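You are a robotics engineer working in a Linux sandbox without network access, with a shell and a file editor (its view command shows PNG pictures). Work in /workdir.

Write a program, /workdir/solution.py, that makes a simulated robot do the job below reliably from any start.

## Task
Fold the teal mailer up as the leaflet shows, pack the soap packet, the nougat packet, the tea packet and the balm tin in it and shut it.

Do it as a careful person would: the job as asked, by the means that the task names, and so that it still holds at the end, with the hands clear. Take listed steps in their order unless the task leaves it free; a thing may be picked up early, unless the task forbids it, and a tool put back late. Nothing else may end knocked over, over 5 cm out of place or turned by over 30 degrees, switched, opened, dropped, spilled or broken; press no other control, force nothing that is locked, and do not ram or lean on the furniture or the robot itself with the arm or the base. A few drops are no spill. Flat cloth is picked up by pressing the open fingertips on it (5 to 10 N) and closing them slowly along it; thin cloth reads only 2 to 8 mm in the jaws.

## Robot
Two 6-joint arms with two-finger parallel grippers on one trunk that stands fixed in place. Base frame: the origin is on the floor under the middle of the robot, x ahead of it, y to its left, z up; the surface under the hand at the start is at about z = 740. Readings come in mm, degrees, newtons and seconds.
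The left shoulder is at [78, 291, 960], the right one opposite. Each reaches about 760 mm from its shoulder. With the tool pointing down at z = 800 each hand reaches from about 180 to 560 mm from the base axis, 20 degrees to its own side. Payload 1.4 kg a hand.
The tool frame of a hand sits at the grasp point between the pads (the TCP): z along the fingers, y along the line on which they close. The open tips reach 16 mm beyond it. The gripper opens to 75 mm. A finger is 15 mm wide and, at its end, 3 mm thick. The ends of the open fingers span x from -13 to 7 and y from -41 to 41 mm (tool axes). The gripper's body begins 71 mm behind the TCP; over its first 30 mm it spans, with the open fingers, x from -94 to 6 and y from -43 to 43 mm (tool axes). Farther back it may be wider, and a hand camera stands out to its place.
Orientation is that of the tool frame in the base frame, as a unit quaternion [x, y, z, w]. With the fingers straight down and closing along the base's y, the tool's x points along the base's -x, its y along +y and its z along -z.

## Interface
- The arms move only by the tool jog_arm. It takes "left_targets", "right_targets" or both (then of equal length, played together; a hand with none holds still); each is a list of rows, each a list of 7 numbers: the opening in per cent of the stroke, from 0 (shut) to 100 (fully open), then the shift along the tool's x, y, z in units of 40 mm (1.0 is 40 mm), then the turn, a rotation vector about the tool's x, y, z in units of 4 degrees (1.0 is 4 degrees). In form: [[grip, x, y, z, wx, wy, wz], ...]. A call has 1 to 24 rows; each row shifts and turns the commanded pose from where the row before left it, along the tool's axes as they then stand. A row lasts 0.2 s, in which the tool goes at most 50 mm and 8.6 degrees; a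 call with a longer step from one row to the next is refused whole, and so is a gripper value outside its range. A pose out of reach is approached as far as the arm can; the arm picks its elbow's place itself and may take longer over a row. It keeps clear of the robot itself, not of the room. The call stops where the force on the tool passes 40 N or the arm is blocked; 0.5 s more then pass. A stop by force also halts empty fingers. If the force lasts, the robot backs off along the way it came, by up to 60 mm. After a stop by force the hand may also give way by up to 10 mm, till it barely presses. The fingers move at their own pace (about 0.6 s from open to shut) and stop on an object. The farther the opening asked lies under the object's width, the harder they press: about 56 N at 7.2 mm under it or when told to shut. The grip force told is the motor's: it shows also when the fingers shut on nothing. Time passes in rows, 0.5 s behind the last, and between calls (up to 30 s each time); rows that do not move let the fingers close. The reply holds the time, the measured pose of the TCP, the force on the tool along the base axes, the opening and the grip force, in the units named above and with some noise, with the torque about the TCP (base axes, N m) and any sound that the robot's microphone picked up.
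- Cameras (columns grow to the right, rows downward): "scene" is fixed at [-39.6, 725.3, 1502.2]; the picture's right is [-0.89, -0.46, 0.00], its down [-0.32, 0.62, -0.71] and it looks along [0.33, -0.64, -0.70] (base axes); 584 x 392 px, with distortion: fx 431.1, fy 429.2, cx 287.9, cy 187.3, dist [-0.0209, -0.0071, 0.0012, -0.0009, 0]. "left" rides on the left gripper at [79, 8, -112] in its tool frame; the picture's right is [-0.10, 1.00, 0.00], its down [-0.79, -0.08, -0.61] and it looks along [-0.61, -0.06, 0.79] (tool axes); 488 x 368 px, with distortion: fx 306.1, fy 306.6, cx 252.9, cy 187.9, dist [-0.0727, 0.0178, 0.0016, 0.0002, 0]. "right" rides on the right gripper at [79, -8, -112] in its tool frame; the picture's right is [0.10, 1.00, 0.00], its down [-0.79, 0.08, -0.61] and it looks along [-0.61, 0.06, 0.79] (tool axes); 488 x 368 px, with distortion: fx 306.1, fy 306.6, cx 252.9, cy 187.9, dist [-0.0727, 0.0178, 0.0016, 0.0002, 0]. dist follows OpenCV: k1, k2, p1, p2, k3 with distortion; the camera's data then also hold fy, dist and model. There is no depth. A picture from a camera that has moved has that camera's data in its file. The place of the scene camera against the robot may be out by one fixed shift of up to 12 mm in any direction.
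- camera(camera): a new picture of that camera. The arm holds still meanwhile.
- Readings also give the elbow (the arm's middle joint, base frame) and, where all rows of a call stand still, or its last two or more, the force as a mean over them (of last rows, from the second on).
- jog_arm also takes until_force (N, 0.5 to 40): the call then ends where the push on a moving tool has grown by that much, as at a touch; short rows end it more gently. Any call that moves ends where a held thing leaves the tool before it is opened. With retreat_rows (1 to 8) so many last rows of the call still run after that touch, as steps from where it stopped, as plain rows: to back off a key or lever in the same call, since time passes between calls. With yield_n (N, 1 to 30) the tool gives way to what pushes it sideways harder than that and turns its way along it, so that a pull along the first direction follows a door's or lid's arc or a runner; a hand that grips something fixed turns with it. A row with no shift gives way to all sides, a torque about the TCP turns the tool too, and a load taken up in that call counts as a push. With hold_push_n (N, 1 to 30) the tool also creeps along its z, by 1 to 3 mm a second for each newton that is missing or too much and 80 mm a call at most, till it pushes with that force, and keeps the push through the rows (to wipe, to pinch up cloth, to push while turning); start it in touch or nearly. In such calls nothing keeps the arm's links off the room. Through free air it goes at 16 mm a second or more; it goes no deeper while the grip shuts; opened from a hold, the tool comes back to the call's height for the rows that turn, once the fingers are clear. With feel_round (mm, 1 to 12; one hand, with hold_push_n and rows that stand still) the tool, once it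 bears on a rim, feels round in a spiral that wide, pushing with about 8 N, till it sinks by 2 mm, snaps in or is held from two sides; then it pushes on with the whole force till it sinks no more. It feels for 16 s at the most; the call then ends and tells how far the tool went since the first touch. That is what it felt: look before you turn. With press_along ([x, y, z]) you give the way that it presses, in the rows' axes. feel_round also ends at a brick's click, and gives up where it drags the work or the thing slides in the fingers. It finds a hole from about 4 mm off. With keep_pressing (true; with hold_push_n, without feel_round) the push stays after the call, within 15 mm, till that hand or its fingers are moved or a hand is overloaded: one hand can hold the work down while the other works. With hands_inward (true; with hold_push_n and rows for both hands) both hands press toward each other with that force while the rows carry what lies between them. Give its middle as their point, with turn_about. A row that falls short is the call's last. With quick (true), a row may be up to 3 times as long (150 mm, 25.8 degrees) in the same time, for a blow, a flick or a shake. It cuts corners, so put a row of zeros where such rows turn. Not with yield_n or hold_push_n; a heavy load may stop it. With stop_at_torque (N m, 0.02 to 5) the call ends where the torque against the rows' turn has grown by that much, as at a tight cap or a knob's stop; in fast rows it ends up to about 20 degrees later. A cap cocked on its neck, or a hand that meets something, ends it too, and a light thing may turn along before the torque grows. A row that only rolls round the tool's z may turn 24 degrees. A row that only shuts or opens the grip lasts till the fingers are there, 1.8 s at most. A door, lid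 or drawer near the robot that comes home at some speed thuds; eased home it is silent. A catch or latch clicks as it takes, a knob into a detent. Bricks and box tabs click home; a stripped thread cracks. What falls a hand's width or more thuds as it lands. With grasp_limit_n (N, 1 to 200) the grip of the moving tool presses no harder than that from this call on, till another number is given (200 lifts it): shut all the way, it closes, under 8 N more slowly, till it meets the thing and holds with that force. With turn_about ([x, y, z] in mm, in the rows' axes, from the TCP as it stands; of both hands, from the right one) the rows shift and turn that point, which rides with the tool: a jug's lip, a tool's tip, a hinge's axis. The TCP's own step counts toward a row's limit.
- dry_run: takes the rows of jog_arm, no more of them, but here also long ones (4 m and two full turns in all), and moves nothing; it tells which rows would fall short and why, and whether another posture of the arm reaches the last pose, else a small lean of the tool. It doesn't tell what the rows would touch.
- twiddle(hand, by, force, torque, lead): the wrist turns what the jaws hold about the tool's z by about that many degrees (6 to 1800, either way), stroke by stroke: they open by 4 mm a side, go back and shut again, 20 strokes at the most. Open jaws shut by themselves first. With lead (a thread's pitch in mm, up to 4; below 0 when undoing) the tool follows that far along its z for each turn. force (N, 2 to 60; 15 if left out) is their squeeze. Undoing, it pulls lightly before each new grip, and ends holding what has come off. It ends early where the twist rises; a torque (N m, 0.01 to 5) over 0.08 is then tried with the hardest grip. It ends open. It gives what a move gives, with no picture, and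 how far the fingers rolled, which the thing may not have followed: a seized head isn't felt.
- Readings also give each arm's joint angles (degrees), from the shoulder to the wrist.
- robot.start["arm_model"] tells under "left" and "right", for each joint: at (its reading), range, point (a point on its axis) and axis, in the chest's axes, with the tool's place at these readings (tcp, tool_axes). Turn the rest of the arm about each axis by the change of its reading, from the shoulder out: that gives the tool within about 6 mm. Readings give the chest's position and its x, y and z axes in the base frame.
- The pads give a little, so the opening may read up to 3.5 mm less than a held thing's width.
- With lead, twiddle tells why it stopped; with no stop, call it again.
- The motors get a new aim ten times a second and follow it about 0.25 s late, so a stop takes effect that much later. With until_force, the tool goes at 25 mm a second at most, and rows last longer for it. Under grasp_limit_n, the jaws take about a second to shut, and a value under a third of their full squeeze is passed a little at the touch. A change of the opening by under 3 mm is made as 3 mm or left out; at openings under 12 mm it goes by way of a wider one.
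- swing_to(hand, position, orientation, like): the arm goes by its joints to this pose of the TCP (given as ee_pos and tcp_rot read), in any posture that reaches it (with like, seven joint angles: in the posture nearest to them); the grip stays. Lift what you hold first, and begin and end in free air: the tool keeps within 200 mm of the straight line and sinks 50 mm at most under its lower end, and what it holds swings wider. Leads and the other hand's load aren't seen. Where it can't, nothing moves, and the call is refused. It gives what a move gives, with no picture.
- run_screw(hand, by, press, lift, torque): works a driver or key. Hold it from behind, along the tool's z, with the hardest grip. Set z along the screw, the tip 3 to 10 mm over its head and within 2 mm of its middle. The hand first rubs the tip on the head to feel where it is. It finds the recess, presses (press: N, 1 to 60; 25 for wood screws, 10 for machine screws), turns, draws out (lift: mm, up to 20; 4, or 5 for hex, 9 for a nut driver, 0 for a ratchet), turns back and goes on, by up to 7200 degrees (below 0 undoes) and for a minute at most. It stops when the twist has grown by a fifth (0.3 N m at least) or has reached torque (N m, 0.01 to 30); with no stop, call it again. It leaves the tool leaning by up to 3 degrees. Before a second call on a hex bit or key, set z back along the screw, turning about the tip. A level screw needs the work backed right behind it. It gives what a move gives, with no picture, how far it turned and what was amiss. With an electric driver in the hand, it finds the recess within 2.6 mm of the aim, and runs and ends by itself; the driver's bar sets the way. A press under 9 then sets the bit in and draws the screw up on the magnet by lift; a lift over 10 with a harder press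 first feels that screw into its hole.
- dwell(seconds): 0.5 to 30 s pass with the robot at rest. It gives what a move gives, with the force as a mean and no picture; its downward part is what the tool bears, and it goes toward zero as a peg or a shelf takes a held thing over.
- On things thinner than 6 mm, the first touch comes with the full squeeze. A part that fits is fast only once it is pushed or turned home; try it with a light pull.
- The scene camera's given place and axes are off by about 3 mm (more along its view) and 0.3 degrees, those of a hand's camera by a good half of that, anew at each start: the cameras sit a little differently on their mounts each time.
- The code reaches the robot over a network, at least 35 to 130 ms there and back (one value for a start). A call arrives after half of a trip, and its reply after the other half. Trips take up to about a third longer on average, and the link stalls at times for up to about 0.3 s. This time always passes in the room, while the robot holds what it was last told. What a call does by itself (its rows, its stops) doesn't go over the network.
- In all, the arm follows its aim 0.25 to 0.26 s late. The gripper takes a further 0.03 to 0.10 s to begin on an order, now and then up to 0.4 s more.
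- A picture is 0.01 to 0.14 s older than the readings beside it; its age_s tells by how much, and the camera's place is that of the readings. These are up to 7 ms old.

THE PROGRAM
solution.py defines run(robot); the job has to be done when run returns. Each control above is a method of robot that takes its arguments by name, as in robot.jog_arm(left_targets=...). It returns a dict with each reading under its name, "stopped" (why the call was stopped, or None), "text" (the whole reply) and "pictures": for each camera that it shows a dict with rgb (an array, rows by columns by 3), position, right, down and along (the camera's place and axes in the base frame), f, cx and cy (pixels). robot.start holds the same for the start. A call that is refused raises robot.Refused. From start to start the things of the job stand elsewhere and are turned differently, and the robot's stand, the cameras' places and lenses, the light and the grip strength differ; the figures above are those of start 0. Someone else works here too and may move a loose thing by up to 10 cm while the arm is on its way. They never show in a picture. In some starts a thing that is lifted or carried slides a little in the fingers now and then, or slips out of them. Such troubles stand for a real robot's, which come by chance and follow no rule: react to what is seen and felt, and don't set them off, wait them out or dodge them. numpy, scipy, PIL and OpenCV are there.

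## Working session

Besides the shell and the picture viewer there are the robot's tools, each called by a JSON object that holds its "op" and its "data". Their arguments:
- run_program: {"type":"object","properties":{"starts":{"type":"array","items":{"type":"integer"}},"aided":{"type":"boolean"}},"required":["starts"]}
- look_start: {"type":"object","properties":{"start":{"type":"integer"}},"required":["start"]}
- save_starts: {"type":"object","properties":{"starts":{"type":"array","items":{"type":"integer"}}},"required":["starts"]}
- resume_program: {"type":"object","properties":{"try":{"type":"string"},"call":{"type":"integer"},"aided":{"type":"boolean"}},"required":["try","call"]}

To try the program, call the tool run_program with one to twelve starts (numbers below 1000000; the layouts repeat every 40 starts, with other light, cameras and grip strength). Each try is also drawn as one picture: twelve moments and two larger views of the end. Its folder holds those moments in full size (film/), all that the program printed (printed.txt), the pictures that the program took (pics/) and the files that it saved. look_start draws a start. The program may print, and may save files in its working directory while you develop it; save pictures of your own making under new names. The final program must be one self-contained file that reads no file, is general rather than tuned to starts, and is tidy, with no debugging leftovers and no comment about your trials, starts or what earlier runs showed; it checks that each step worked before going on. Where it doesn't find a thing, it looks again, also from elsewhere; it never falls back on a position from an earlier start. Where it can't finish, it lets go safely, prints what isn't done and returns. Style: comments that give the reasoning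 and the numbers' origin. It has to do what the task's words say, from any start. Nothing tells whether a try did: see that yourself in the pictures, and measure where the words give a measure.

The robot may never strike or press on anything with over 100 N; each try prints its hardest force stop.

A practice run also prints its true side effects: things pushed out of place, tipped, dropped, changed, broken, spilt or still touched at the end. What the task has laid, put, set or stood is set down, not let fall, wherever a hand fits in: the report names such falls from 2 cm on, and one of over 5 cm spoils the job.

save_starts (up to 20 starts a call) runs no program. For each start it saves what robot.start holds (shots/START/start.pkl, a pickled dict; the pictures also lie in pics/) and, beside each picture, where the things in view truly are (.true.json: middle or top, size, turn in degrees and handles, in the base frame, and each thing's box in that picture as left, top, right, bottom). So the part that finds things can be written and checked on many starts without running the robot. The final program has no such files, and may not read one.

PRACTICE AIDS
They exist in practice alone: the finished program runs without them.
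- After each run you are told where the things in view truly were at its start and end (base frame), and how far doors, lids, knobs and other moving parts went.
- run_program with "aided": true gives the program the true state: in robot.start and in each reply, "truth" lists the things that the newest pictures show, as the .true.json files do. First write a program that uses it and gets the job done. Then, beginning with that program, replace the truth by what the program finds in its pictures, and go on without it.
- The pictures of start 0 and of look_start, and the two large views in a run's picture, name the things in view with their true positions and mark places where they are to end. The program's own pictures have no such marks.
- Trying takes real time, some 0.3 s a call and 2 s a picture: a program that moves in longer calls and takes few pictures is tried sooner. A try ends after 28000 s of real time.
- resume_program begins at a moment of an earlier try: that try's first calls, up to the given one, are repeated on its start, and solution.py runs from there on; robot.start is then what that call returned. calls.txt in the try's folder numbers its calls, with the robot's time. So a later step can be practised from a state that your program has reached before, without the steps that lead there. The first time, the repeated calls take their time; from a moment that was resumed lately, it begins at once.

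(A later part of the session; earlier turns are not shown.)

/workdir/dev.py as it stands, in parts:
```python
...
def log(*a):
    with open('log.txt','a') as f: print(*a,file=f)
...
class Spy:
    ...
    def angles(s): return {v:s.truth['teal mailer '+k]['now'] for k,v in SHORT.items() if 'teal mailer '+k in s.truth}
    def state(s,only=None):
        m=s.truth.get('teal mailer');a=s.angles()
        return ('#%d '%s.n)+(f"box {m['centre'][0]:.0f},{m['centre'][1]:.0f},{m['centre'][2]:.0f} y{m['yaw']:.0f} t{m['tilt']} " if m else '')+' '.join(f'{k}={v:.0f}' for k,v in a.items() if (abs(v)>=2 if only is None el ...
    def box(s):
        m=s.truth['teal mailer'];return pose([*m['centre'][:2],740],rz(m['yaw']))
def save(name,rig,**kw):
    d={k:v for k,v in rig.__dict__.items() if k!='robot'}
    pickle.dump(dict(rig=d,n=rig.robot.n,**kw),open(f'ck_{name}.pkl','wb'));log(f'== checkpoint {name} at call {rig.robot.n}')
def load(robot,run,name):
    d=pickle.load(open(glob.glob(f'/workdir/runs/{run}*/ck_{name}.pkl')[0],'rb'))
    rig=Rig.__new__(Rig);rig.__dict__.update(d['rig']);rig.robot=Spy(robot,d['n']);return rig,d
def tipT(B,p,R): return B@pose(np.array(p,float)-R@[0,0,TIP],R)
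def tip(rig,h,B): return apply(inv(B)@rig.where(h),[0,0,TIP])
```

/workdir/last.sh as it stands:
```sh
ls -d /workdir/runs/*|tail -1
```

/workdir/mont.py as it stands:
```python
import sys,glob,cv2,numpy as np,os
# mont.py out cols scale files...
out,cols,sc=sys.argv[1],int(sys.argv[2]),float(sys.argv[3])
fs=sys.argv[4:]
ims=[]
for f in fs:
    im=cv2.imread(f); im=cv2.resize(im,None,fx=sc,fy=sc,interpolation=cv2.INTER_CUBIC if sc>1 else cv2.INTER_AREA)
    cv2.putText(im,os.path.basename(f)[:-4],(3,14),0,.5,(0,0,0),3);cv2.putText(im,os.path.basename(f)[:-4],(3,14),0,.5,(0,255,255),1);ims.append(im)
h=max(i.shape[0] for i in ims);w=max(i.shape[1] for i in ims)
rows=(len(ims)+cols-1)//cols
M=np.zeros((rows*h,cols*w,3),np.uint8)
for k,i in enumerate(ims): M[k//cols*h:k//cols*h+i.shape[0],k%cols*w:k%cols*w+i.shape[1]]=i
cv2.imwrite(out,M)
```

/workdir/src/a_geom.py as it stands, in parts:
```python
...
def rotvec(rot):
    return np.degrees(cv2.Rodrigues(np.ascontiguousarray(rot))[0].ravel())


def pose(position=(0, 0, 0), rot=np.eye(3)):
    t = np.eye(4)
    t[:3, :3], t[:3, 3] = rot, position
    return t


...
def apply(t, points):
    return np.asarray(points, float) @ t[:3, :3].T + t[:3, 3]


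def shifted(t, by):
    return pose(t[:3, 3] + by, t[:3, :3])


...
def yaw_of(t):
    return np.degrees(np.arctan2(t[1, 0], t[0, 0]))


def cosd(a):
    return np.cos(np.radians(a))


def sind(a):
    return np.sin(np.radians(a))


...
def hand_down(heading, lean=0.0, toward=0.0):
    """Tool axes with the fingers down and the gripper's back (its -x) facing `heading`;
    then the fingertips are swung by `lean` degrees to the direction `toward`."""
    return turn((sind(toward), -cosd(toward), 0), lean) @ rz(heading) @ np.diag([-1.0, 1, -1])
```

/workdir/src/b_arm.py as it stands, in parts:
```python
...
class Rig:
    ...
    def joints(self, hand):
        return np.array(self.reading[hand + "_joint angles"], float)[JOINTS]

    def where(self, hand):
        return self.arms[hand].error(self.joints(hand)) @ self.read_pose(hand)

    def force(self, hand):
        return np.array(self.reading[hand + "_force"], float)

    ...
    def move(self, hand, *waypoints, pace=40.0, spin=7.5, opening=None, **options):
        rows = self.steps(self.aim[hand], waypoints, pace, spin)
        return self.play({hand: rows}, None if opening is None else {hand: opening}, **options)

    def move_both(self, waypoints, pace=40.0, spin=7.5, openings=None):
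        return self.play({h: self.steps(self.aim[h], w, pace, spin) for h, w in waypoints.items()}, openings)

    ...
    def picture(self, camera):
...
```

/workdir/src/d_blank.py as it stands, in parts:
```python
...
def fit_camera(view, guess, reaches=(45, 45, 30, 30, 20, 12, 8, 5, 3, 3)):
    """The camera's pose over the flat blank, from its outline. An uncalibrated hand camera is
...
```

```bash
cd /workdir; d=$(./last.sh); cat $d/log.txt; python3 mont.py v/a.png 4 .75 $(ls $d/pics/*.png | tail -8)
```

```text
[-4. -5. 16.]
   #44 left hand out of reach, approached as far as the arm can: row 14 (row 14: the arm would meet the robot's body; short by 5.0 mm and 1.0 degrees)
   #45 left hand out of reach, approached as far as the arm can: row 4 (row 4: the arm would meet the robot's body; short by 3.0 mm and 1.0 degrees)
[-107.4  -97.3   54.4] [ 67.4  22.8 120.8  33.8 107.   -1.6]
   #46 left hand out of reach, approached as far as the arm can: row 1 (row 1: the arm would meet the robot's body; short by 5.0 mm and 1.0 degrees)
[-107.5  -97.3   54.5] [-0.3  0.5 -0.1] #46 box 333,-41,741 y-85 t0 
   #49 left hand out of reach, approached as far as the arm can: row 1 (row 1: the arm would meet the robot's body; short by 5.0 mm and 1.0 degrees)
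5 [-107.5  -97.3   54.5] [ 0.5  1.1 -0.1] #49 box 333,-41,741 y-85 t0 
   #50 left hand out of reach, approached as far as the arm can: row 1 (row 1: the arm would meet the robot's body; short by 5.0 mm and 1.0 degrees)
10 [-107.5  -97.3   54.5] [-0.1  1.3 -0.1] #50 box 333,-41,741 y-85 t0 
   #51 left hand out of reach, approached as far as the arm can: row 1 (row 1: the arm would meet the robot's body; short by 4.0 mm and 1.0 degrees)
20 [-106.5  -96.9   53.6] [0.3 1.3 0.1] #51 box 333,-41,741 y-85 t0 
   #52 left hand out of reach, approached as far as the arm can: row 1 (row 1: the arm would meet the robot's body; short by 5.0 mm and 1.0 degrees)
30 [-106.6  -97.    53.7] [-0.5  1.1  0.3] #52 box 333,-41,741 y-85 t0 
45 [-58.4 -89.5  34.1] [-0.5  1.   0.5] #55 box 333,-41,741 y-85 t0 
60 [-57.8 -80.1  40.9] [-2.3  3.2  0.5] #56 box 333,-41,741 y-85 t0 
75 [-58.2 -69.2  45.1] [-0.8  0.2  0.9] #57 box 333,-41,741 y-85 t0 
90 [-57.6 -56.5  47.4] [-2.8  2.6  0.6] #58 box 333,-41,741 y-85 t0 
90 [-57.1 -56.7  48.1] [-2.4  1.5  0. ] #61 box 333,-41,741 y-85 t0 
  back [-55.7 -97.9  28.1] #62 box 333,-41,741 y-85 t0 
  10s #63 box 333,-41,741 y-85 t0 
110 [-57.3 -40.8  45.6] [-1.7  2.2 -0.9] #64 box 333,-41,741 y-85 t0 
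  back [-57.  -97.5  28.5] #65 box 333,-41,741 y-85 t0 
  10s #66 box 333,-41,741 y-85 t0 
130 [-58.1 -27.6  34.3] [ 2.6 -4.  -1.8] #67 box 333,-41,741 y-85 t0 
  back [-55.7 -99.3  27.9] #68 box 333,-41,741 y-85 t0 
  10s #69 box 333,-41,741 y-85 t0 
150 [-56.7 -16.9  24.1] [ 1.4 -1.   0.4] #70 box 333,-41,741 y-85 t0 
  back [-55.6 -99.3  25.1] #72 box 333,-40,741 y-85 t0 
  10s #73 box 333,-40,741 y-85 t0 
```

```bash
cd /workdir; cat > solution.py <<'E'
import sys; sys.path.insert(0,'/workdir')
from dev import *
import re
def run(robot):
    rig,d=load(robot,'007','cal');B=d['B'];spy=rig.robot;t=time.time()
    L,R=HANDS
    rig.move(L,pose([330,200,900],hand_down(-30)))
    def dry(h,Ts):
        c=rig.command[h];rows=[]
        for T in Ts:
            s=inv(c)@T;c=T;rows.append([0,*(s[:3,3]/40),*(rotvec(s[:3,:3])/4)])
        r=robot.dry_run(**{h+'_targets':rows});return r['text']
    for y in(0,120):
      for z in(756,800,860):
        o=[]
        for hd,ln,tw in[(-90,0,0),(-30,0,0),(40,0,0),(-150,0,0),(-90,25,0),(-90,45,0),(0,25,0),(0,45,0),(-90,25,-90)]:
            Rr=hand_down(hd,ln,tw)
            tx=dry(L,[pose([400,y,z+30],Rr),pose([400,y,z],Rr),pose([100,y,z],Rr)])
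            m=re.search(r'row (\d): ([^;]*); short by ([\d.]+)',tx)
            o.append((m.group(1),m.group(2)[-8:],100+float(m.group(3))) if m else tx[:20])
        log(y,z,o)
    log(tx,time.time()-t)
E
```

```text
(no output)
```

{"op": "resume_program", "data": {"try": "007_start15", "call": 41}}

```text
start 15: the program ran to its end; ended at 59 s after 55 calls; force stops 0; side effects: none; picture: runs/009_start15/film.png
truly, at the start (base frame, mm): teal mailer middle [333.0, -41.0, 741.0], turned -85.0 degrees; soap packet middle [413.0, 387.0, 751.0], turned -46.0 degrees; teal mailer inside top [337.0, -41.0, 743.0], turned -85.0 degrees; nougat packet middle [245.0, 243.0, 750.0], turned 126.0 degrees; tea packet middle [601.0, -251.0, 751.0], turned -11.0 degrees; balm tin middle [394.0, -432.0, 751.0], turned 116.0 degrees; teal mailer left wall top middle [319.0, 118.0, 741.0], turned to 0.0 degrees (shut 90.0, open 0.0); teal mailer left outer wall middle [322.0, 86.0, 741.0], turned to -0.0 degrees (shut 90.0, open 0.0); teal mailer left inner wall middle [316.0, 150.0, 741.0], turned to 0.0 degrees (shut 90.0, open 0.0); teal mailer left front ear middle [239.0, 71.0, 741.0], turned to -0.0 degrees (shut 90.0, open 0.0); teal mailer left back ear middle [406.0, 86.0, 741.0], turned to 0.0 degrees (shut 90.0, open 0.0); teal mailer right front ear middle [260.0, -168.0, 741.0], turned to -0.0 degrees (shut 90.0, open 0.0); teal mailer right outer wall middle [345.0, -168.0, 741.0], turned to -0.0 degrees (shut 90.0, open 0.0); teal mailer right wall top middle [348.0, -200.0, 741.0], turned to 0.0 degrees (shut 90.0, open 0.0); teal mailer right inner wall middle [350.0, -232.0, 741.0], turned to 0.0 degrees (shut 90.0, open 0.0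); teal mailer front wall middle [248.0, -49.0, 741.0], turned to 0.0 degrees (shut 90.0, open 0.0)
truly, at the end (base frame, mm): teal mailer middle [333.0, -41.0, 741.0], turned -85.0 degrees; soap packet middle [413.0, 387.0, 751.0], turned -46.0 degrees; teal mailer inside top [337.0, -41.0, 743.0], turned -85.0 degrees; nougat packet middle [245.0, 243.0, 750.0], turned 126.0 degrees; tea packet middle [601.0, -251.0, 751.0], turned -11.0 degrees; balm tin middle [394.0, -432.0, 751.0], turned 116.0 degrees; teal mailer left inner wall middle [316.0, 150.0, 741.0], turned to 0.0 degrees (shut 90.0, open 0.0); teal mailer left wall top middle [319.0, 118.0, 741.0], turned to 0.0 degrees (shut 90.0, open 0.0); teal mailer left outer wall middle [322.0, 86.0, 741.0], turned to -0.0 degrees (shut 90.0, open 0.0); teal mailer left back ear middle [406.0, 86.0, 741.0], turned to 0.0 degrees (shut 90.0, open 0.0); teal mailer left front ear middle [239.0, 71.0, 741.0], turned to -0.0 degrees (shut 90.0, open 0.0); teal mailer back wall middle [418.0, -33.0, 741.0], turned to -0.0 degrees (shut 90.0, open 0.0); teal mailer front wall middle [248.0, -49.0, 741.0], turned to 0.0 degrees (shut 90.0, open 0.0); teal mailer lid middle [502.0, -26.0, 741.0], turned to -0.0 degrees (shut 90.0, open 0.0); teal mailer right inner wall middle [350.0, -232.0, 741.0], turned to 0.0 degrees (shut 90.0, open 0.0); teal mailer right wall top middle [348.0, -200.0, 741.0], turned to 0.0 degrees (shut 90.0, open 0.0)
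truly, parts that move: teal mailer left wall top turns from 90 (shut) to 0 (open) degrees: 0 at the start, 0 to 0 on the way, 0 at the end; teal mailer left outer wall turns from 90 (shut) to 0 (open) degrees: -0 at the start, -0 to -0 on the way, -0 at the end; teal mailer left inner wall turns from 90 (shut) to 0 (open) degrees: 0 at the start, 0 to 0 on the way, 0 at the end; teal mailer left front ear turns from 90 (shut) to 0 (open) degrees: -0 at the start, -0 to -0 on the way, -0 at the end; teal mailer left back ear turns from 90 (shut) to 0 (open) degrees: 0 at the start, 0 to 0 on the way, 0 at the end; teal mailer right front ear turns from 90 (shut) to 0 (open) degrees: -0 at the start, -0 to -0 on the way, -0 at the end; teal mailer right outer wall turns from 90 (shut) to 0 (open) degrees: -0 at the start, -0 to -0 on the way, -0 at the end; teal mailer right wall top turns from 90 (shut) to 0 (open) degrees: 0 at the start, 0 to 0 on the way, 0 at the end
```

```bash
cd /workdir; d=$(./last.sh); cat $d/log.txt; ls $d/film
```

```text
0 756 [('3', "t's body", 228.0), ('3', "t's body", 202.0), ('3', "t's body", 208.0), ('3', "t's body", 275.0), ('3', "t's body", 247.0), ('3', "t's body", 306.0), ('3', "t's body", 309.0), ('3', "t's body", 319.0), ('3', "t's body", 228.0)]
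0 800 [('3', "t's body", 228.0), ('3', "t's body", 202.0), ('3', "t's body", 208.0), ('3', "t's body", 275.0), ('3', "t's body", 251.0), ('3', "t's body", 263.0), ('3', "t's body", 293.0), ('3', "t's body", 324.0), ('3', "t's body", 228.0)]
0 860 [('3', "t's body", 208.0), ('3', "t's body", 192.0), ('3', "t's body", 198.0), ('3', "t's body", 201.0), ('3', "t's body", 219.0), ('3', "t's body", 253.0), ('3', "t's body", 171.0), ('3', "t's body", 172.0), ('3', "t's body", 208.0)]
120 756 [('3', "t's body", 228.0), ('3', "t's body", 202.0), ('3', "t's body", 208.0), ('3', "t's body", 275.0), ('3', "t's body", 247.0), ('3', "t's body", 306.0), ('3', "t's body", 309.0), ('3', "t's body", 319.0), ('3', "t's body", 228.0)]
120 800 [('3', "t's body", 228.0), ('3', "t's body", 201.0), ('3', "t's body", 208.0), ('3', "t's body", 273.0), ('3', "t's body", 250.0), ('3', "t's body", 262.0), ('3', "t's body", 293.0), ('3', "t's body", 324.0), ('3', "t's body", 228.0)]
120 860 [('3', "t's body", 208.0), ('3', "t's body", 191.0), ('3', "t's body", 198.0), ('3', "t's body", 201.0), ('3', "t's body", 219.0), ('3', "t's body", 253.0), ('3', "t's body", 171.0), ('3', "t's body", 172.0), ('3', "t's body", 208.0)]
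left hand would fall short: row 3 (row 3: the arm would meet the robot's body; short by 108.0 mm and 0.0 degrees; no clear posture reaches the last pose from here) 8.93350887298584
00_53s.png
01_53s.png
02_53s.png
03_53s.png
04_53s.png
05_53s.png
06_58s.png
07_58s.png
08_58s.png
09_58s.png
10_59s.png
11_59s.png
```

```bash
cd /workdir; cat >> dev.py <<'E'
def shot(rig,*cams):
    for c in cams or ['scene']: rig.picture(c)
E
cat > solution.py <<'E'
import sys; sys.path.insert(0,'/workdir')
from dev import *
def run(robot):
    t=time.time()
    rig,d=load(robot,'007','cal');B=d['B'];spy=rig.robot
    L,R=HANDS
    Rr=hand_down(90+20)
    rig.move(R,pose([300,-150,930],hand_down(30)),tipT(B,[0,50,40],Rr),opening=75)
    rig.move(R,tipT(B,[0,50,-8],Rr),pace=15);G=inv(B)@rig.where(R)
    B1=pose([390,0,740],rz(-90))
    rig.move(R,tipT(B1,[0,50,-8],Rr),pace=10,spin=2);B=rig.where(R)@inv(G);log(B[:3,3],yaw_of(B),spy.state(),rig.force(R))
    B=pose([*B[:2,3],740],rz(yaw_of(B)))
    rig.move(R,shifted(rig.where(R),[0,0,40]),pace=15);log(spy.state())
    Rr=hand_down(90+45,25,180)
    rig.move(R,tipT(B,[70,20,40],Rr),opening=0)
    rig.move(R,tipT(B,[70,20,-22],Rr),pace=15);log(rig.force(R),spy.state())
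    Rl=hand_down(0,20,90)
    X=-60
    rig.move(L,pose([300,200,930],hand_down(-30)),tipT(B,[X,-128,30],Rl),opening=0)
    save('a',rig,B=B)
    rig.move(L,tipT(B,[X,-128,-4],Rl),pace=10);log(tip(rig,L,B),rig.joints(L))
    rig.move(L,tipT(B,[X,-104,-3],Rl),pace=5);log(tip(rig,L,B),rig.force(L),spy.state())
    shot(rig,L,'scene')
    for a in [5,10,20,30,45,60,75,90]:
        Rl=hand_down(0,20*(1-a/90),90)
        rig.move(L,tipT(B,[X,-56.4-46*cosd(a),46*sind(a)],Rl),pace=5);log(a,tip(rig,L,B),rig.force(L),spy.state())
        if a in(30,90): shot(rig,L,'scene')
    for a in [90,110,130,150]:
        rig.move(L,*[tipT(B,[X,-56.4-46*cosd(b),46*sind(b)],hand_down(0,max(0,b-110)*.5,90)) for b in range(60,a+1,10)],pace=8);log(a,tip(rig,L,B),rig.force(L),spy.state())
        rig.move(L,*[tipT(B,[X,-56.4-50*cosd(b),50*sind(b)],hand_down(0,0,90)) for b in range(a,29,-10)],pace=8);log('  back',tip(rig,L,B),spy.state())
        spy.dwell(seconds=10);log('  10s',spy.state())
    shot(rig,L,'scene');log(time.time()-t)
E
```

```text
(no output)
```

{"op": "resume_program", "data": {"try": "007_start15", "call": 41, "aided": true}}

```text
start 15: the program ran to its end; ended at 155 s after 38 calls; force stops 0; side effects: welcome mailer is still touched; picture: runs/010_start15/film.png
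truly, at the start (base frame, mm): teal mailer middle [333.0, -41.0, 741.0], turned -85.0 degrees; soap packet middle [413.0, 387.0, 751.0], turned -46.0 degrees; teal mailer inside top [337.0, -41.0, 743.0], turned -85.0 degrees; nougat packet middle [245.0, 243.0, 750.0], turned 126.0 degrees; tea packet middle [601.0, -251.0, 751.0], turned -11.0 degrees; balm tin middle [394.0, -432.0, 751.0], turned 116.0 degrees; teal mailer left wall top middle [319.0, 118.0, 741.0], turned to 0.0 degrees (shut 90.0, open 0.0); teal mailer left outer wall middle [322.0, 86.0, 741.0], turned to -0.0 degrees (shut 90.0, open 0.0); teal mailer left inner wall middle [316.0, 150.0, 741.0], turned to 0.0 degrees (shut 90.0, open 0.0); teal mailer left front ear middle [239.0, 71.0, 741.0], turned to -0.0 degrees (shut 90.0, open 0.0); teal mailer left back ear middle [406.0, 86.0, 741.0], turned to 0.0 degrees (shut 90.0, open 0.0); teal mailer right front ear middle [260.0, -168.0, 741.0], turned to -0.0 degrees (shut 90.0, open 0.0); teal mailer right outer wall middle [345.0, -168.0, 741.0], turned to -0.0 degrees (shut 90.0, open 0.0); teal mailer right wall top middle [348.0, -200.0, 741.0], turned to 0.0 degrees (shut 90.0, open 0.0); teal mailer right inner wall middle [350.0, -232.0, 741.0], turned to 0.0 degrees (shut 90.0, open 0.0); teal mailer front wall middle [248.0, -49.0, 741.0], turned to 0.0 degrees (shut 90.0, open 0.0)
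truly, at the end (base frame, mm): teal mailer middle [355.0, -27.0, 741.0], turned -85.0 degrees; soap packet middle [413.0, 387.0, 751.0], turned -46.0 degrees; teal mailer inside top [359.0, -27.0, 743.0], turned -85.0 degrees; nougat packet middle [245.0, 243.0, 750.0], turned 126.0 degrees; tea packet middle [601.0, -251.0, 751.0], turned -11.0 degrees; balm tin middle [394.0, -432.0, 751.0], turned 116.0 degrees; teal mailer left front ear middle [260.0, 84.0, 742.0], turned to 0.0 degrees (shut 90.0, open 0.0); teal mailer back wall middle [440.0, -20.0, 741.0], turned to 0.0 degrees (shut 90.0, open 0.0); teal mailer right back ear middle [449.0, -139.0, 742.0], turned to 0.0 degrees (shut 90.0, open 0.0); teal mailer left outer wall middle [343.0, 100.0, 742.0], turned to -0.0 degrees (shut 90.0, open 0.0); teal mailer right outer wall middle [366.0, -154.0, 741.0], turned to 0.0 degrees (shut 90.0, open 0.0); teal mailer front wall middle [270.0, -35.0, 742.0], turned to -0.0 degrees (shut 90.0, open 0.0); teal mailer left wall top middle [340.0, 132.0, 742.0], turned to 0.0 degrees (shut 90.0, open 0.0); teal mailer right wall top middle [369.0, -187.0, 742.0], turned to -0.0 degrees (shut 90.0, open 0.0); teal mailer left inner wall middle [337.0, 163.0, 742.0], turned to -0.0 degrees (shut 90.0, open 0.0); teal mailer right lid wing middle [534.0, -120.0, 742.0], turned to 0.0 degrees (shut 90.0, open 0.0)
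truly, parts that move: teal mailer left wall top turns from 90 (shut) to 0 (open) degrees: 0 at the start, 0 to 0 on the way, 0 at the end; teal mailer left outer wall turns from 90 (shut) to 0 (open) degrees: -0 at the start, -0 to -0 on the way, -0 at the end; teal mailer left inner wall turns from 90 (shut) to 0 (open) degrees: 0 at the start, 0 to 0 on the way, -0 at the end; teal mailer left front ear turns from 90 (shut) to 0 (open) degrees: -0 at the start, -0 to -0 on the way, 0 at the end; teal mailer left back ear turns from 90 (shut) to 0 (open) degrees: 0 at the start, 0 to 0 on the way, 0 at the end; teal mailer right front ear turns from 90 (shut) to 0 (open) degrees: -0 at the start, -0 to -0 on the way, 0 at the end; teal mailer right outer wall turns from 90 (shut) to 0 (open) degrees: -0 at the start, -0 to -0 on the way, 0 at the end; teal mailer right wall top turns from 90 (shut) to 0 (open) degrees: 0 at the start, 0 to 0 on the way, -0 at the end
```

```bash
cd /workdir; d=$(./last.sh); cat $d/log.txt; python3 mont.py v/a.png 4 .75 $(ls $d/pics/*.png | tail -8)
```

```text
[381.9  -2.8 740.1] -89.58200555961078 #44 box 354,-28,741 y-85 t0  [-8.7 -6.4  3.1]
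#45 box 354,-28,742 y-85 t0 
[-3.5 -3.3 12.6] #47 box 354,-28,741 y-85 t0 
== checkpoint a at call 48
[ -59.  -126.2    5.1] [ 64.9  30.1 125.7  15.8 106.5 -23.2]
[ -60.  -118.1    5.1] [-6.9  0.2  9.3] #50 box 354,-28,741 y-85 t0 
5 [ -60.4 -108.1    6.5] [-0.7  0.4  2.3] #53 box 354,-28,741 y-85 t0 
10 [ -60.7 -103.2    7.2] [ 0.2  1.7 -1.9] #54 box 354,-28,741 y-85 t0 
20 [-63.1 -99.6  12.3] [-2.2  2.1  0.1] #55 box 354,-28,741 y-85 t0 
30 [-62.8 -96.3  20.6] [ 0.   1.8 -1.2] #56 box 354,-28,741 y-85 t0 
45 [-61.1 -88.9  31.2] [-0.9 -0.1 -0.9] #59 box 354,-28,741 y-85 t0 
60 [-61.  -79.7  39.1] [-3.9  4.8  1.4] #60 box 354,-28,741 y-85 t0 
75 [-60.3 -68.1  44.4] [-1.7  0.8  0.6] #61 box 354,-28,741 y-85 t0 
90 [-60.9 -56.2  45.6] [-1.2  1.6  0.5] #62 box 354,-28,741 y-85 t0 
90 [-60.5 -56.4  46.7] [-1.5  1.  -0.1] #65 box 354,-28,741 y-85 t0 
  back [-61.3 -96.5  26.4] #66 box 354,-28,741 y-85 t0 
  10s #67 box 355,-28,741 y-85 t0 
110 [-60.3 -41.5  43.5] [-0.7  1.5  0.4] #68 box 355,-28,741 y-85 t0 
  back [-60.1 -98.2  25.2] #69 box 355,-28,741 y-85 t0 
  10s #70 box 355,-28,741 y-85 t0 
130 [-61.2 -26.9  33.7] [ 2.8 -2.9  0.1] #71 box 355,-28,741 y-85 t0 
  back [-59.5 -97.7  26.2] #72 box 355,-28,741 y-85 t0 
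  10s #73 box 355,-28,741 y-85 t0 
150 [-59.7 -16.7  22.6] [ 0.8 -0.6  0.5] #74 box 355,-28,741 y-85 t0 
  back [-59.6 -97.4  27.2] #76 box 355,-27,741 y-85 t0 
  10s #77 box 355,-27,741 y-85 t0 
149.06965804100037
```

```bash
cd /workdir; for d in runs/004_start8 runs/004_start11 runs/007_start15 runs/010_start15; do echo $d $(stat -c '%y' $d/solution.py $d/pics/000_scene.png $d/log.txt $d/recs.pkl $d/film.png 2>/dev/null| cut -c12-19); done; ls -l --time-style=full-iso runs/010_start15/pics/*.png | awk '{print substr($7,1,8),$9}' | sed 's/runs.*pics.//' | tr '\n' ' '; sed -n '41,60p' runs/010_start15/calls.txt | tr '\n' ';'
```

```text
runs/004_start8 01:43:13 00:00:00 01:45:48 00:00:00
runs/004_start11 01:43:12 00:00:00 01:45:52 00:00:00
runs/007_start15 01:53:21 00:00:00 01:54:40 00:00:00
runs/010_start15 02:24:32 02:27:02 00:00:00
00:00:00 051_scene.png 00:00:00 063_left.png 00:00:00 064_scene.png 00:00:00 069_left.png 00:00:00 070_scene.png 00:00:00 075_left.png 00:00:00 076_scene.png 00:00:00 098_left.png 00:00:00 099_scene.png 41 53.4 s camera;42 56.8 s jog_arm;43 58.2 s jog_arm;44 60.2 s jog_arm;45 61.5 s jog_arm;46 63.1 s jog_arm;47 64.7 s jog_arm;48 68.7 s jog_arm;49 70.0 s jog_arm;50 71.6 s jog_arm;51 71.7 s camera;52 71.7 s camera;53 72.7 s jog_arm;54 73.5 s jog_arm;55 74.6 s jog_arm;56 75.5 s jog_arm;57 75.6 s camera;58 75.7 s camera;59 76.8 s jog_arm;60 78.0 s jog_arm;
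```

View /workdir/runs/010_start15/film.png

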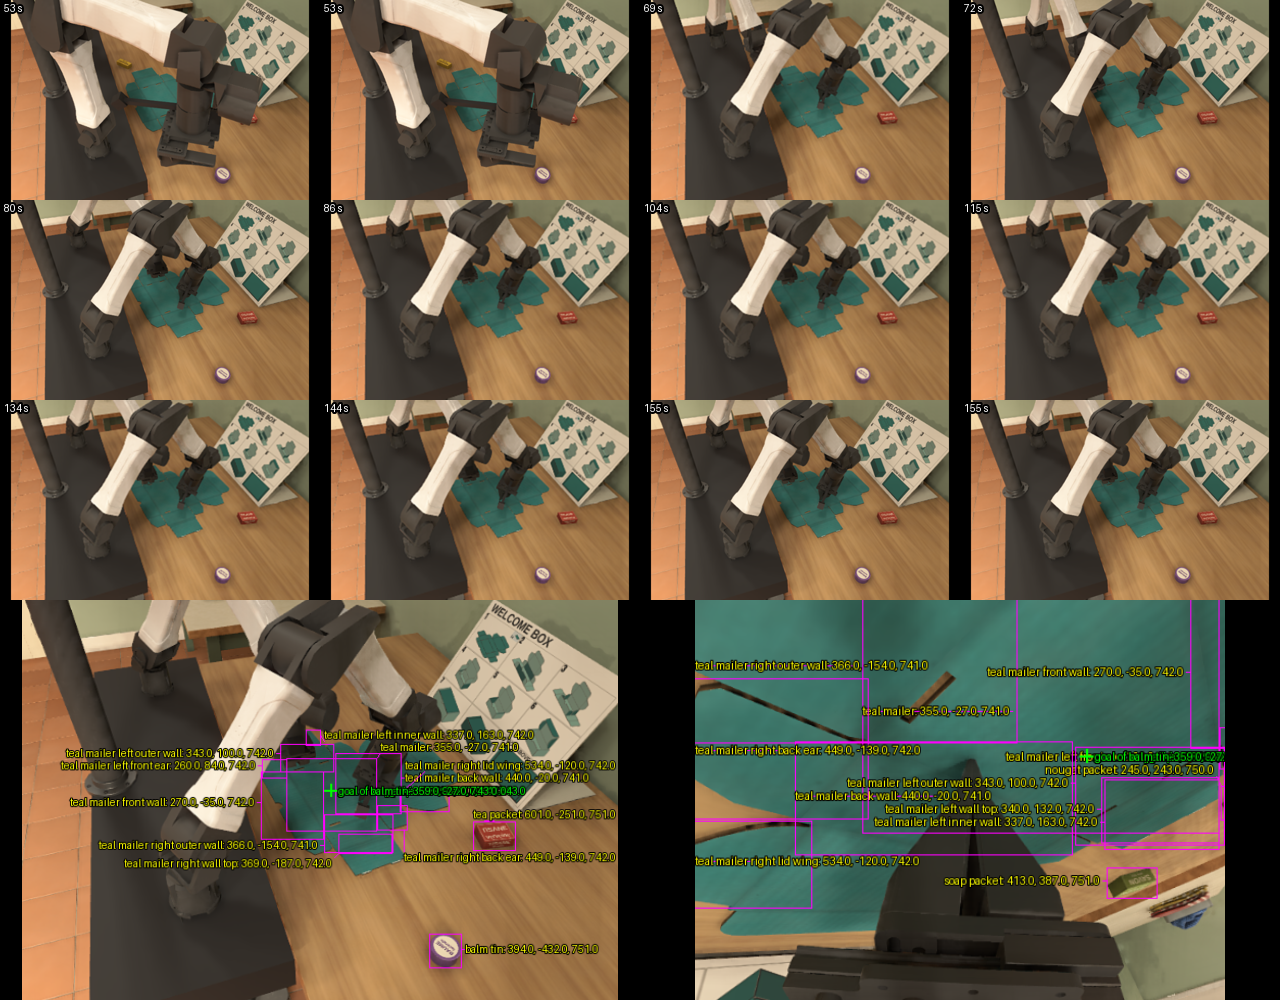

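```bash
cd /workdir; cat >> dev.py <<'E'
def relocate(rig,h,B):
    v=rig.picture(h);f=fit_camera(v,inv(B)@v.place,(30,20,12,8,5,3,3))
    Bn=v.place@inv(f[0]);p=apply(inv(Bn)@rig.where(h),[0,0,TIP]);w=apply(Bn,[p[0],p[1],0])
    R=rz(yaw_of(Bn));return pose([*(w-R@[p[0],p[1],0])[:2],740],R)
E
cat > solution.py <<'E'
import sys; sys.path.insert(0,'/workdir')
from dev import *
def run(robot):
    t=time.time()
    rig,d=load(robot,'007','cal');B=d['B'];spy=rig.robot
    L,R=HANDS
    Rr=hand_down(90+20)
    rig.move(R,pose([300,-150,930],hand_down(30)),tipT(B,[0,50,40],Rr),opening=75)
    for dep,mv,dy in [(20,(30,20),0),(30,(30,20),0),(20,(-30,-20),0),(20,(0,0),-20),(30,(0,0),20),(25,(25,20),-5)]:
        rig.move(R,tipT(B,[0,50,-dep],Rr),pace=15);G=inv(B)@rig.where(R);f0=rig.force(R)
        c=apply(B,[0,50,0]);B1=pose(c+[*mv,0],rz(dy))@pose(-c)@B
        rig.move(R,tipT(B1,[0,50,-dep],Rr),pace=8,spin=3);B=rig.where(R)@inv(G);log(dep,'want',B1[:2,3],round(yaw_of(B1),1),'tool',B[:3,3],round(yaw_of(B),1),spy.state(),f0,rig.force(R))
        B=pose([*B[:2,3],740],rz(yaw_of(B)))
        rig.move(R,shifted(rig.where(R),[0,0,60]),pace=15);B=relocate(rig,R,spy.box());log('   seen',B[:2,3],round(yaw_of(B),1),spy.state())
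    Rr=hand_down(90+45,25,180)
    rig.move(R,tipT(B,[70,20,40],Rr),opening=0)
    rig.move(R,tipT(B,[70,20,-22],Rr),pace=15);log(rig.force(R),spy.state())
    Rl=hand_down(0,20,90)
    X=-60
    rig.move(L,pose([300,200,930],hand_down(-30)),tipT(B,[X,-128,30],Rl),opening=0)
    B=relocate(rig,L,B);log('   seen',B[:2,3],round(yaw_of(B),1),spy.state())
    save('a',rig,B=B)
    rig.move(L,tipT(B,[X,-128,-4],Rl),pace=10);log(tip(rig,L,B),rig.joints(L))
    rig.move(L,tipT(B,[X,-104,-3],Rl),pace=5);log(tip(rig,L,B),rig.force(L),spy.state())
    shot(rig,L)
    for a in [5,10,20,30,45,60,75,90]:
        Rl=hand_down(0,20*(1-a/90),90)
        rig.move(L,tipT(B,[X,-56.4-46*cosd(a),46*sind(a)],Rl),pace=5);log(a,tip(rig,L,B),rig.force(L),spy.state())
        if a in(30,90): shot(rig,L)
    log(time.time()-t)
E
```

```text
(no output)
```

{"op": "resume_program", "data": {"try": "007_start15", "call": 41, "aided": true}}

```text
start 15: the program ran to its end; ended at 109 s after 42 calls; force stops 0; side effects: welcome mailer is still touched; picture: runs/011_start15/film.png
truly, at the start (base frame, mm): teal mailer middle [333.0, -41.0, 741.0], turned -85.0 degrees; soap packet middle [413.0, 387.0, 751.0], turned -46.0 degrees; teal mailer inside top [337.0, -41.0, 743.0], turned -85.0 degrees; nougat packet middle [245.0, 243.0, 750.0], turned 126.0 degrees; tea packet middle [601.0, -251.0, 751.0], turned -11.0 degrees; balm tin middle [394.0, -432.0, 751.0], turned 116.0 degrees; teal mailer left wall top middle [319.0, 118.0, 741.0], turned to 0.0 degrees (shut 90.0, open 0.0); teal mailer left outer wall middle [322.0, 86.0, 741.0], turned to -0.0 degrees (shut 90.0, open 0.0); teal mailer left inner wall middle [316.0, 150.0, 741.0], turned to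 0.0 degrees (shut 90.0, open 0.0); teal mailer left front ear middle [239.0, 71.0, 741.0], turned to -0.0 degrees (shut 90.0, open 0.0); teal mailer left back ear middle [406.0, 86.0, 741.0], turned to 0.0 degrees (shut 90.0, open 0.0); teal mailer right front ear middle [260.0, -168.0, 741.0], turned to -0.0 degrees (shut 90.0, open 0.0); teal mailer right outer wall middle [345.0, -168.0, 741.0], turned to -0.0 degrees (shut 90.0, open 0.0); teal mailer right wall top middle [348.0, -200.0, 741.0], turned to 0.0 degrees (shut 90.0, open 0.0); teal mailer right inner wall middle [350.0, -232.0, 741.0], turned to 0.0 degrees (shut 90.0, open 0.0); teal mailer front wall middle [248.0, -49.0, 741.0], turned to 0.0 degrees (shut 90.0, open 0.0)
truly, at the end (base frame, mm): teal mailer middle [343.0, -31.0, 741.0], turned -85.0 degrees; soap packet middle [413.0, 387.0, 751.0], turned -46.0 degrees; teal mailer inside top [347.0, -31.0, 743.0], turned -85.0 degrees; nougat packet middle [245.0, 243.0, 750.0], turned 126.0 degrees; tea packet middle [601.0, -251.0, 751.0], turned -11.0 degrees; balm tin middle [394.0, -432.0, 751.0], turned 116.0 degrees; teal mailer right outer wall middle [353.0, -158.0, 742.0], turned to 0.0 degrees (shut 90.0, open 0.0); teal mailer right back ear middle [436.0, -144.0, 742.0], turned to 0.0 degrees (shut 90.0, open 0.0); teal mailer right wall top middle [356.0, -190.0, 742.0], turned to -0.0 degrees (shut 90.0, open 0.0); teal mailer left front ear middle [249.0, 82.0, 742.0], turned to 0.0 degrees (shut 90.0, open 0.0); teal mailer front wall middle [258.0, -38.0, 742.0], turned to 0.0 degrees (shut 90.0, open 0.0); teal mailer back wall middle [428.0, -24.0, 741.0], turned to 0.0 degrees (shut 90.0, open 0.0); teal mailer left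 outer wall middle [333.0, 96.0, 742.0], turned to 0.0 degrees (shut 90.0, open 0.0); teal mailer right front ear middle [268.0, -157.0, 742.0], turned to 0.0 degrees (shut 90.0, open 0.0); teal mailer right inner wall middle [358.0, -222.0, 742.0], turned to -0.0 degrees (shut 90.0, open 0.0); teal mailer left wall top middle [330.0, 128.0, 742.0], turned to -0.0 degrees (shut 90.0, open 0.0)
truly, parts that move: teal mailer left wall top turns from 90 (shut) to 0 (open) degrees: 0 at the start, 0 to 0 on the way, -0 at the end; teal mailer left outer wall turns from 90 (shut) to 0 (open) degrees: -0 at the start, -0 to -0 on the way, 0 at the end; teal mailer left inner wall turns from 90 (shut) to 0 (open) degrees: 0 at the start, 0 to 0 on the way, -0 at the end; teal mailer left front ear turns from 90 (shut) to 0 (open) degrees: -0 at the start, -0 to -0 on the way, 0 at the end; teal mailer left back ear turns from 90 (shut) to 0 (open) degrees: 0 at the start, 0 to 0 on the way, 0 at the end; teal mailer right front ear turns from 90 (shut) to 0 (open) degrees: -0 at the start, -0 to -0 on the way, 0 at the end; teal mailer right outer wall turns from 90 (shut) to 0 (open) degrees: -0 at the start, -0 to -0 on the way, 0 at the end; teal mailer right wall top turns from 90 (shut) to 0 (open) degrees: 0 at the start, 0 to 0 on the way, -0 at the end
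```

```bash
cd /workdir; d=$(./last.sh); cat $d/log.txt; python3 mont.py v/a.png 3 .9 $(ls $d/pics/*.png | tail -3)
```

```text
20 want [360.3 -18.7] -85.1 tool [340.6 -32.2 744.2] -84.0 #44 box 339,-35,741 y-85 t0  [-2.3 -2.   7.9] [-6.4 -5.5  8. ]
   seen [335.6 -31.1] -85.5 #46 box 340,-34,742 y-85 t0 
30 want [365.6 -11.1] -85.5 tool [338.8 -31.9 746.1] -84.7 #48 box 340,-34,741 y-85 t0  [-0.8 -2.  13.8] [-7.8 -7.7  9.3]
   seen [335.5 -30.2] -85.4 #50 box 341,-33,742 y-85 t0 
20 want [305.5 -50.2] -85.4 tool [333.3 -31.4 736.5] -85.0 #52 box 341,-33,742 y-85 t0  [2.7 3.4 9.7] [4.8 3.3 8.5]
   seen [333.7 -30.3] -85.9 #54 box 339,-35,742 y-86 t0 
20 want [335.5 -13. ] -105.9 tool [341.8 -11.5 739.5] -105.2 #56 box 339,-34,742 y-86 t0  [-4.1 -3.7  8.3] [-2.  -1.8  6.7]
   seen [335.  -30.7] -85.7 #58 box 339,-34,741 y-86 t0 
30 want [339.3 -47.5] -65.7 tool [342.4 -45.7 739.7] -66.0 #60 box 340,-34,741 y-85 t0  [-0.1 -1.1 13.4] [-0.6 -2.1 12.1]
   seen [335.2 -31.3] -85.2 #62 box 340,-34,742 y-85 t0 
25 want [360.1  -6.9] -90.2 tool [334.9 -23.4 744.4] -90.0 #64 box 342,-32,741 y-85 t0  [2.3 2.7 8. ] [-8.5 -7.5 10.9]
   seen [338.1 -27.6] -85.5 #66 box 343,-31,741 y-85 t0 
[-3.7 -4.6 16.6] #68 box 343,-31,741 y-85 t0 
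   #69 left hand out of reach, approached as far as the arm can: row 14 (row 14: the arm would meet the robot's body; short by 17.0 mm and 4.0 degrees)
   seen [340.3 -29.1] -85.9 #70 box 343,-31,741 y-85 t0 
== checkpoint a at call 70
   #71 left hand out of reach, approached as far as the arm can: row 5 (row 5: the arm would meet the robot's body; short by 6.0 mm and 1.0 degrees)
[ -94.1 -107.2   44.3] [ 66.1  23.8 121.5  31.  103.9  -6.9]
   #72 left hand out of reach, approached as far as the arm can: row 1 (row 1: the arm would meet the robot's body; short by 4.0 mm and 1.0 degrees)
[ -94.1 -107.2   43.4] [-0.3  1.   1.7] #72 box 343,-31,741 y-85 t0 
   #74 left hand out of reach, approached as far as the arm can: row 1 (row 1: the arm would meet the robot's body; short by 5.0 mm and 1.0 degrees)
5 [ -94.1 -107.2   43.4] [0.5 0.3 0.8] #74 box 343,-31,741 y-85 t0 
10 [ -62.2 -102.2    8.8] [-0.7  3.8  1.6] #75 box 343,-31,741 y-85 t0 
20 [ -62.9 -100.4   13. ] [-0.3  0.  -1.1] #76 box 343,-31,741 y-85 t0 
30 [-63.1 -97.8  20.5] [ 0.4 -0.2 -0.7] #77 box 343,-31,741 y-85 t0 
45 [-61.7 -91.3  32.1] [-1.9  4.4  1.4] #79 box 343,-31,741 y-85 t0 
60 [-60.2 -81.1  40.7] [-1.4  1.4  0.2] #80 box 343,-31,741 y-85 t0 
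75 [-60.3 -69.8  45.8] [-3.7  3.8  0.9] #81 box 343,-31,741 y-85 t0 
90 [-60.  -57.7  47.4] [-1.1 -1.4  0.9] #82 box 343,-31,741 y-85 t0 
77.01476550102234
```

```bash
cd /workdir; cat > solution.py <<'E'
import sys; sys.path.insert(0,'/workdir')
from dev import *
def run(robot):
    t=time.time()
    rig,d=load(robot,'007','cal');B=d['B'];spy=rig.robot
    L,R=HANDS
    P=lambda B,h,y,z:tipT(B,[-190*rig.arms[h].side,y,z],hand_down(90-90*rig.arms[h].side))
    rig.move_both({h:[P(B,h,-70,40)] for h in HANDS},openings={L:0,R:0})
    rig.move_both({h:[P(B,h,-70,-4)] for h in HANDS},pace=12)
    B1=pose([395,0,740],rz(-90));B1[1,3]=B[1,3]
    rig.move_both({h:[P(B1,h,-52,-4)] for h in HANDS},pace=8);log(tip(rig,L,B1),tip(rig,R,B1),spy.state())
    rig.move_both({h:[P(B1,h,-70,5),P(B1,h,-70,60)] for h in HANDS},pace=20)
    B=spy.box()
    Rr=hand_down(90+45,25,180)
    rig.move(R,tipT(B,[70,20,40],Rr),opening=0)
    rig.move(R,tipT(B,[70,20,-22],Rr),pace=15);log(rig.force(R),spy.state())
    Rl=hand_down(0,20,90)
    X=-60
    rig.move(L,tipT(B,[X,-128,30],Rl),opening=0)
    B=relocate(rig,L,B);log('   seen',B[:2,3],round(yaw_of(B),1),spy.state())
    save('a',rig,B=B)
    rig.move(L,tipT(B,[X,-128,-4],Rl),pace=10);log(tip(rig,L,B),rig.joints(L))
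    rig.move(L,tipT(B,[X,-100,-3],Rl),pace=5);log(tip(rig,L,B),rig.force(L),spy.state())
    shot(rig,L)
    for a in [5,10,20,30,45,60,75,90]:
        Rl=hand_down(0,20*(1-a/90),90)
        rig.move(L,tipT(B,[X,-56.4-44*cosd(a),44*sind(a)],Rl),pace=5);log(a,tip(rig,L,B),rig.force(L),spy.state())
        if a in(30,90): shot(rig,L)
    for a in [90,110,130,150]:
        rig.move(L,*[tipT(B,[X,-56.4-46*cosd(b),46*sind(b)],hand_down(0,max(0,b-110)*.5,90)) for b in range(60,a+1,10)],pace=8);log(a,tip(rig,L,B),rig.force(L),spy.state())
        rig.move(L,*[tipT(B,[X,-56.4-50*cosd(b),50*sind(b)],hand_down(0,0,90)) for b in range(a,29,-10)],pace=12);log('  back',tip(rig,L,B),spy.state())
        spy.dwell(seconds=3);log('  3s',spy.state())
    shot(rig,L);log(time.time()-t)
E
```

```text
(no output)
```

{"op": "resume_program", "data": {"try": "007_start15", "call": 41, "aided": true}}

```text
start 15: the program ran to its end; ended at 120 s after 34 calls; force stops 1, the hardest at 40 N; side effects: welcome mailer is still touched; picture: runs/012_start15/film.png
truly, at the start (base frame, mm): teal mailer middle [333.0, -41.0, 741.0], turned -85.0 degrees; soap packet middle [413.0, 387.0, 751.0], turned -46.0 degrees; teal mailer inside top [337.0, -41.0, 743.0], turned -85.0 degrees; nougat packet middle [245.0, 243.0, 750.0], turned 126.0 degrees; tea packet middle [601.0, -251.0, 751.0], turned -11.0 degrees; balm tin middle [394.0, -432.0, 751.0], turned 116.0 degrees; teal mailer left wall top middle [319.0, 118.0, 741.0], turned to 0.0 degrees (shut 90.0, open 0.0); teal mailer left outer wall middle [322.0, 86.0, 741.0], turned to -0.0 degrees (shut 90.0, open 0.0); teal mailer left inner wall middle [316.0, 150.0, 741.0], turned to 0.0 degrees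 (shut 90.0, open 0.0); teal mailer left front ear middle [239.0, 71.0, 741.0], turned to -0.0 degrees (shut 90.0, open 0.0); teal mailer left back ear middle [406.0, 86.0, 741.0], turned to 0.0 degrees (shut 90.0, open 0.0); teal mailer right front ear middle [260.0, -168.0, 741.0], turned to -0.0 degrees (shut 90.0, open 0.0); teal mailer right outer wall middle [345.0, -168.0, 741.0], turned to -0.0 degrees (shut 90.0, open 0.0); teal mailer right wall top middle [348.0, -200.0, 741.0], turned to 0.0 degrees (shut 90.0, open 0.0); teal mailer right inner wall middle [350.0, -232.0, 741.0], turned to 0.0 degrees (shut 90.0, open 0.0); teal mailer front wall middle [248.0, -49.0, 741.0], turned to 0.0 degrees (shut 90.0, open 0.0)
truly, at the end (base frame, mm): teal mailer middle [375.0, -39.0, 741.0], turned -93.0 degrees; soap packet middle [413.0, 387.0, 751.0], turned -46.0 degrees; teal mailer inside top [379.0, -39.0, 743.0], turned -93.0 degrees; nougat packet middle [245.0, 243.0, 750.0], turned 126.0 degrees; tea packet middle [601.0, -251.0, 751.0], turned -11.0 degrees; balm tin middle [394.0, -432.0, 751.0], turned 116.0 degrees; teal mailer right outer wall middle [368.0, -166.0, 742.0], turned to 0.0 degrees (shut 90.0, open 0.0); teal mailer front wall middle [290.0, -34.0, 742.0], turned to -0.0 degrees (shut 90.0, open 0.0); teal mailer right back ear middle [452.0, -163.0, 742.0], turned to 0.0 degrees (shut 90.0, open 0.0); teal mailer left front ear middle [297.0, 86.0, 742.0], turned to 0.0 degrees (shut 90.0, open 0.0); teal mailer right wall top middle [366.0, -198.0, 742.0], turned to -0.0 degrees (shut 90.0, open 0.0); teal mailer back wall middle [460.0, -43.0, 741.0], turned to 0.0 degrees (shut 90.0, open 0.0); teal mailer right front ear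 middle [284.0, -154.0, 742.0], turned to 0.0 degrees (shut 90.0, open 0.0); teal mailer right inner wall middle [365.0, -230.0, 742.0], turned to 0.0 degrees (shut 90.0, open 0.0); teal mailer left outer wall middle [382.0, 89.0, 742.0], turned to 0.0 degrees (shut 90.0, open 0.0); teal mailer right lid wing middle [539.0, -156.0, 742.0], turned to 0.0 degrees (shut 90.0, open 0.0)
truly, parts that move: teal mailer left wall top turns from 90 (shut) to 0 (open) degrees: 0 at the start, 0 to 0 on the way, -0 at the end; teal mailer left outer wall turns from 90 (shut) to 0 (open) degrees: -0 at the start, -0 to -0 on the way, 0 at the end; teal mailer left inner wall turns from 90 (shut) to 0 (open) degrees: 0 at the start, 0 to 0 on the way, 0 at the end; teal mailer left front ear turns from 90 (shut) to 0 (open) degrees: -0 at the start, -0 to -0 on the way, 0 at the end; teal mailer left back ear turns from 90 (shut) to 0 (open) degrees: 0 at the start, 0 to 0 on the way, 0 at the end; teal mailer right front ear turns from 90 (shut) to 0 (open) degrees: -0 at the start, -0 to -0 on the way, 0 at the end; teal mailer right outer wall turns from 90 (shut) to 0 (open) degrees: -0 at the start, -0 to 0.1 on the way, 0 at the end; teal mailer right wall top turns from 90 (shut) to 0 (open) degrees: 0 at the start, 0 to 0 on the way, -0 at the end
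```

```bash
cd /workdir; d=$(./last.sh); cat $d/log.txt; python3 mont.py v/a.png 4 .8 $(ls $d/pics/*.png | tail -4)
```

```text
   #43 stopped: stopped in row 4 (right hand): the force on the tool passed its limit at 40 N (the readings are from after the stop); the commanded pose is now the measured one
[-195.2  -84.4   -0.1] [ 196.5 -102.3    0.2] #44 box 355,-42,742 y-92 t0 
[-2.7 -3.4 14.7] #47 box 371,-41,741 y-91 t0 
   seen [368.5 -39.1] -91.1 #49 box 371,-41,741 y-91 t0 
== checkpoint a at call 49
[ -58.  -127.2    2.9] [ 69.2  34.1 118.9  19.4 106.7 -20.5]
[ -58.7 -119.     2.6] [-5.2  1.2  5.3] #51 box 371,-41,741 y-91 t0 
5 [ -60.6 -108.3    4. ] [-2.2  4.1  1.7] #53 box 375,-39,741 y-93 t0 
10 [ -60.5 -104.2    6.4] [-1.5  3.5  1. ] #54 box 375,-39,741 y-93 t0 
20 [-61.4 -98.8  11.4] [ 0.4  0.1 -0.4] #55 box 375,-39,741 y-93 t0 
30 [-62.1 -95.6  18.3] [ 1.1 -3.7 -2.6] #56 box 375,-39,741 y-93 t0 
45 [-60.1 -88.4  29.7] [-0.3  0.5  0.2] #58 box 375,-39,741 y-93 t0 
60 [-60.4 -78.   38.5] [-2.   1.8  0.8] #59 box 375,-39,741 y-93 t0 
75 [-60.4 -68.7  43.5] [-2.4  2.9  0.6] #60 box 375,-39,741 y-93 t0 
90 [-60.5 -57.1  44.9] [-5.   3.6  0.7] #61 box 375,-39,741 y-93 t0 
90 [-60.  -56.5  47. ] [-1.2  1.5  0.3] #63 box 375,-39,741 y-93 t0 
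  back [-60.7 -97.9  24.3] #64 box 375,-39,741 y-93 t0 
  3s #65 box 375,-39,741 y-93 t0 
110 [-60.1 -40.3  43.9] [-1.   1.9 -0.1] #66 box 375,-39,741 y-93 t0 
  back [-59.7 -97.9  25.3] #67 box 375,-39,741 y-93 t0 
  3s #68 box 375,-39,741 y-93 t0 
130 [-61.7 -27.2  31.7] [-1.3  2.1  0.5] #69 box 375,-39,741 y-93 t0 
  back [-60.2 -98.3  25.4] #70 box 375,-39,741 y-93 t0 
  3s #71 box 375,-39,741 y-93 t0 
150 [-61.2 -16.   19.6] [ 1.4 -1.1 -0.6] #72 box 375,-39,741 y-93 t0 
  back [-60.9 -98.5  24.9] #73 box 375,-39,741 y-93 t0 
  3s #74 box 375,-39,741 y-93 t0 
96.35601162910461
```

```bash
cd /workdir; cat >> dev.py <<'E'
def ptT(B,p,R,pt): return B@pose(np.array(p,float)-R@np.array(pt,float),R)
def ptat(rig,h,B,pt): return apply(inv(B)@rig.where(h),pt)
E
cat > solution.py <<'E'
import sys; sys.path.insert(0,'/workdir')
from dev import *
def run(robot):
    t=time.time()
    rig,d=load(robot,'012','a');B=d['B'];spy=rig.robot
    L,R=HANDS
    rig.move(R,tipT(B,[70,20,-32],hand_down(135,25,180)),pace=15)
    X=-40
    for op,lean,push in [(60,10,12),(60,3,12),(60,25,12)]:
        Rl=hand_down(0,lean,90);pt=[0,-op/2,TIP]
        P=lambda y,z:ptT(B,[X,y,z],Rl,pt)
        rig.move(L,P(-124,12),opening=op);rig.move(L,P(-124,-3),pace=4);log(op,lean,ptat(rig,L,B,pt),rig.force(L))
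        rig.move(L,P(-114.6+push,-3),pace=5);log(ptat(rig,L,B,pt),rig.force(L),spy.state())
        if lean==10: shot(rig,L)
        for z in [0,3,6,10,15]:
            rig.move(L,P(-114.6+push,z),pace=2);log(z,ptat(rig,L,B,pt),rig.force(L),spy.state())
        if spy.angles().get('F',0)>4: shot(rig,L)
        rig.move(L,P(-114.6+push,20),P(-128,20));log('  off',spy.state())
    log(time.time()-t)
E
```

```text
(no output)
```

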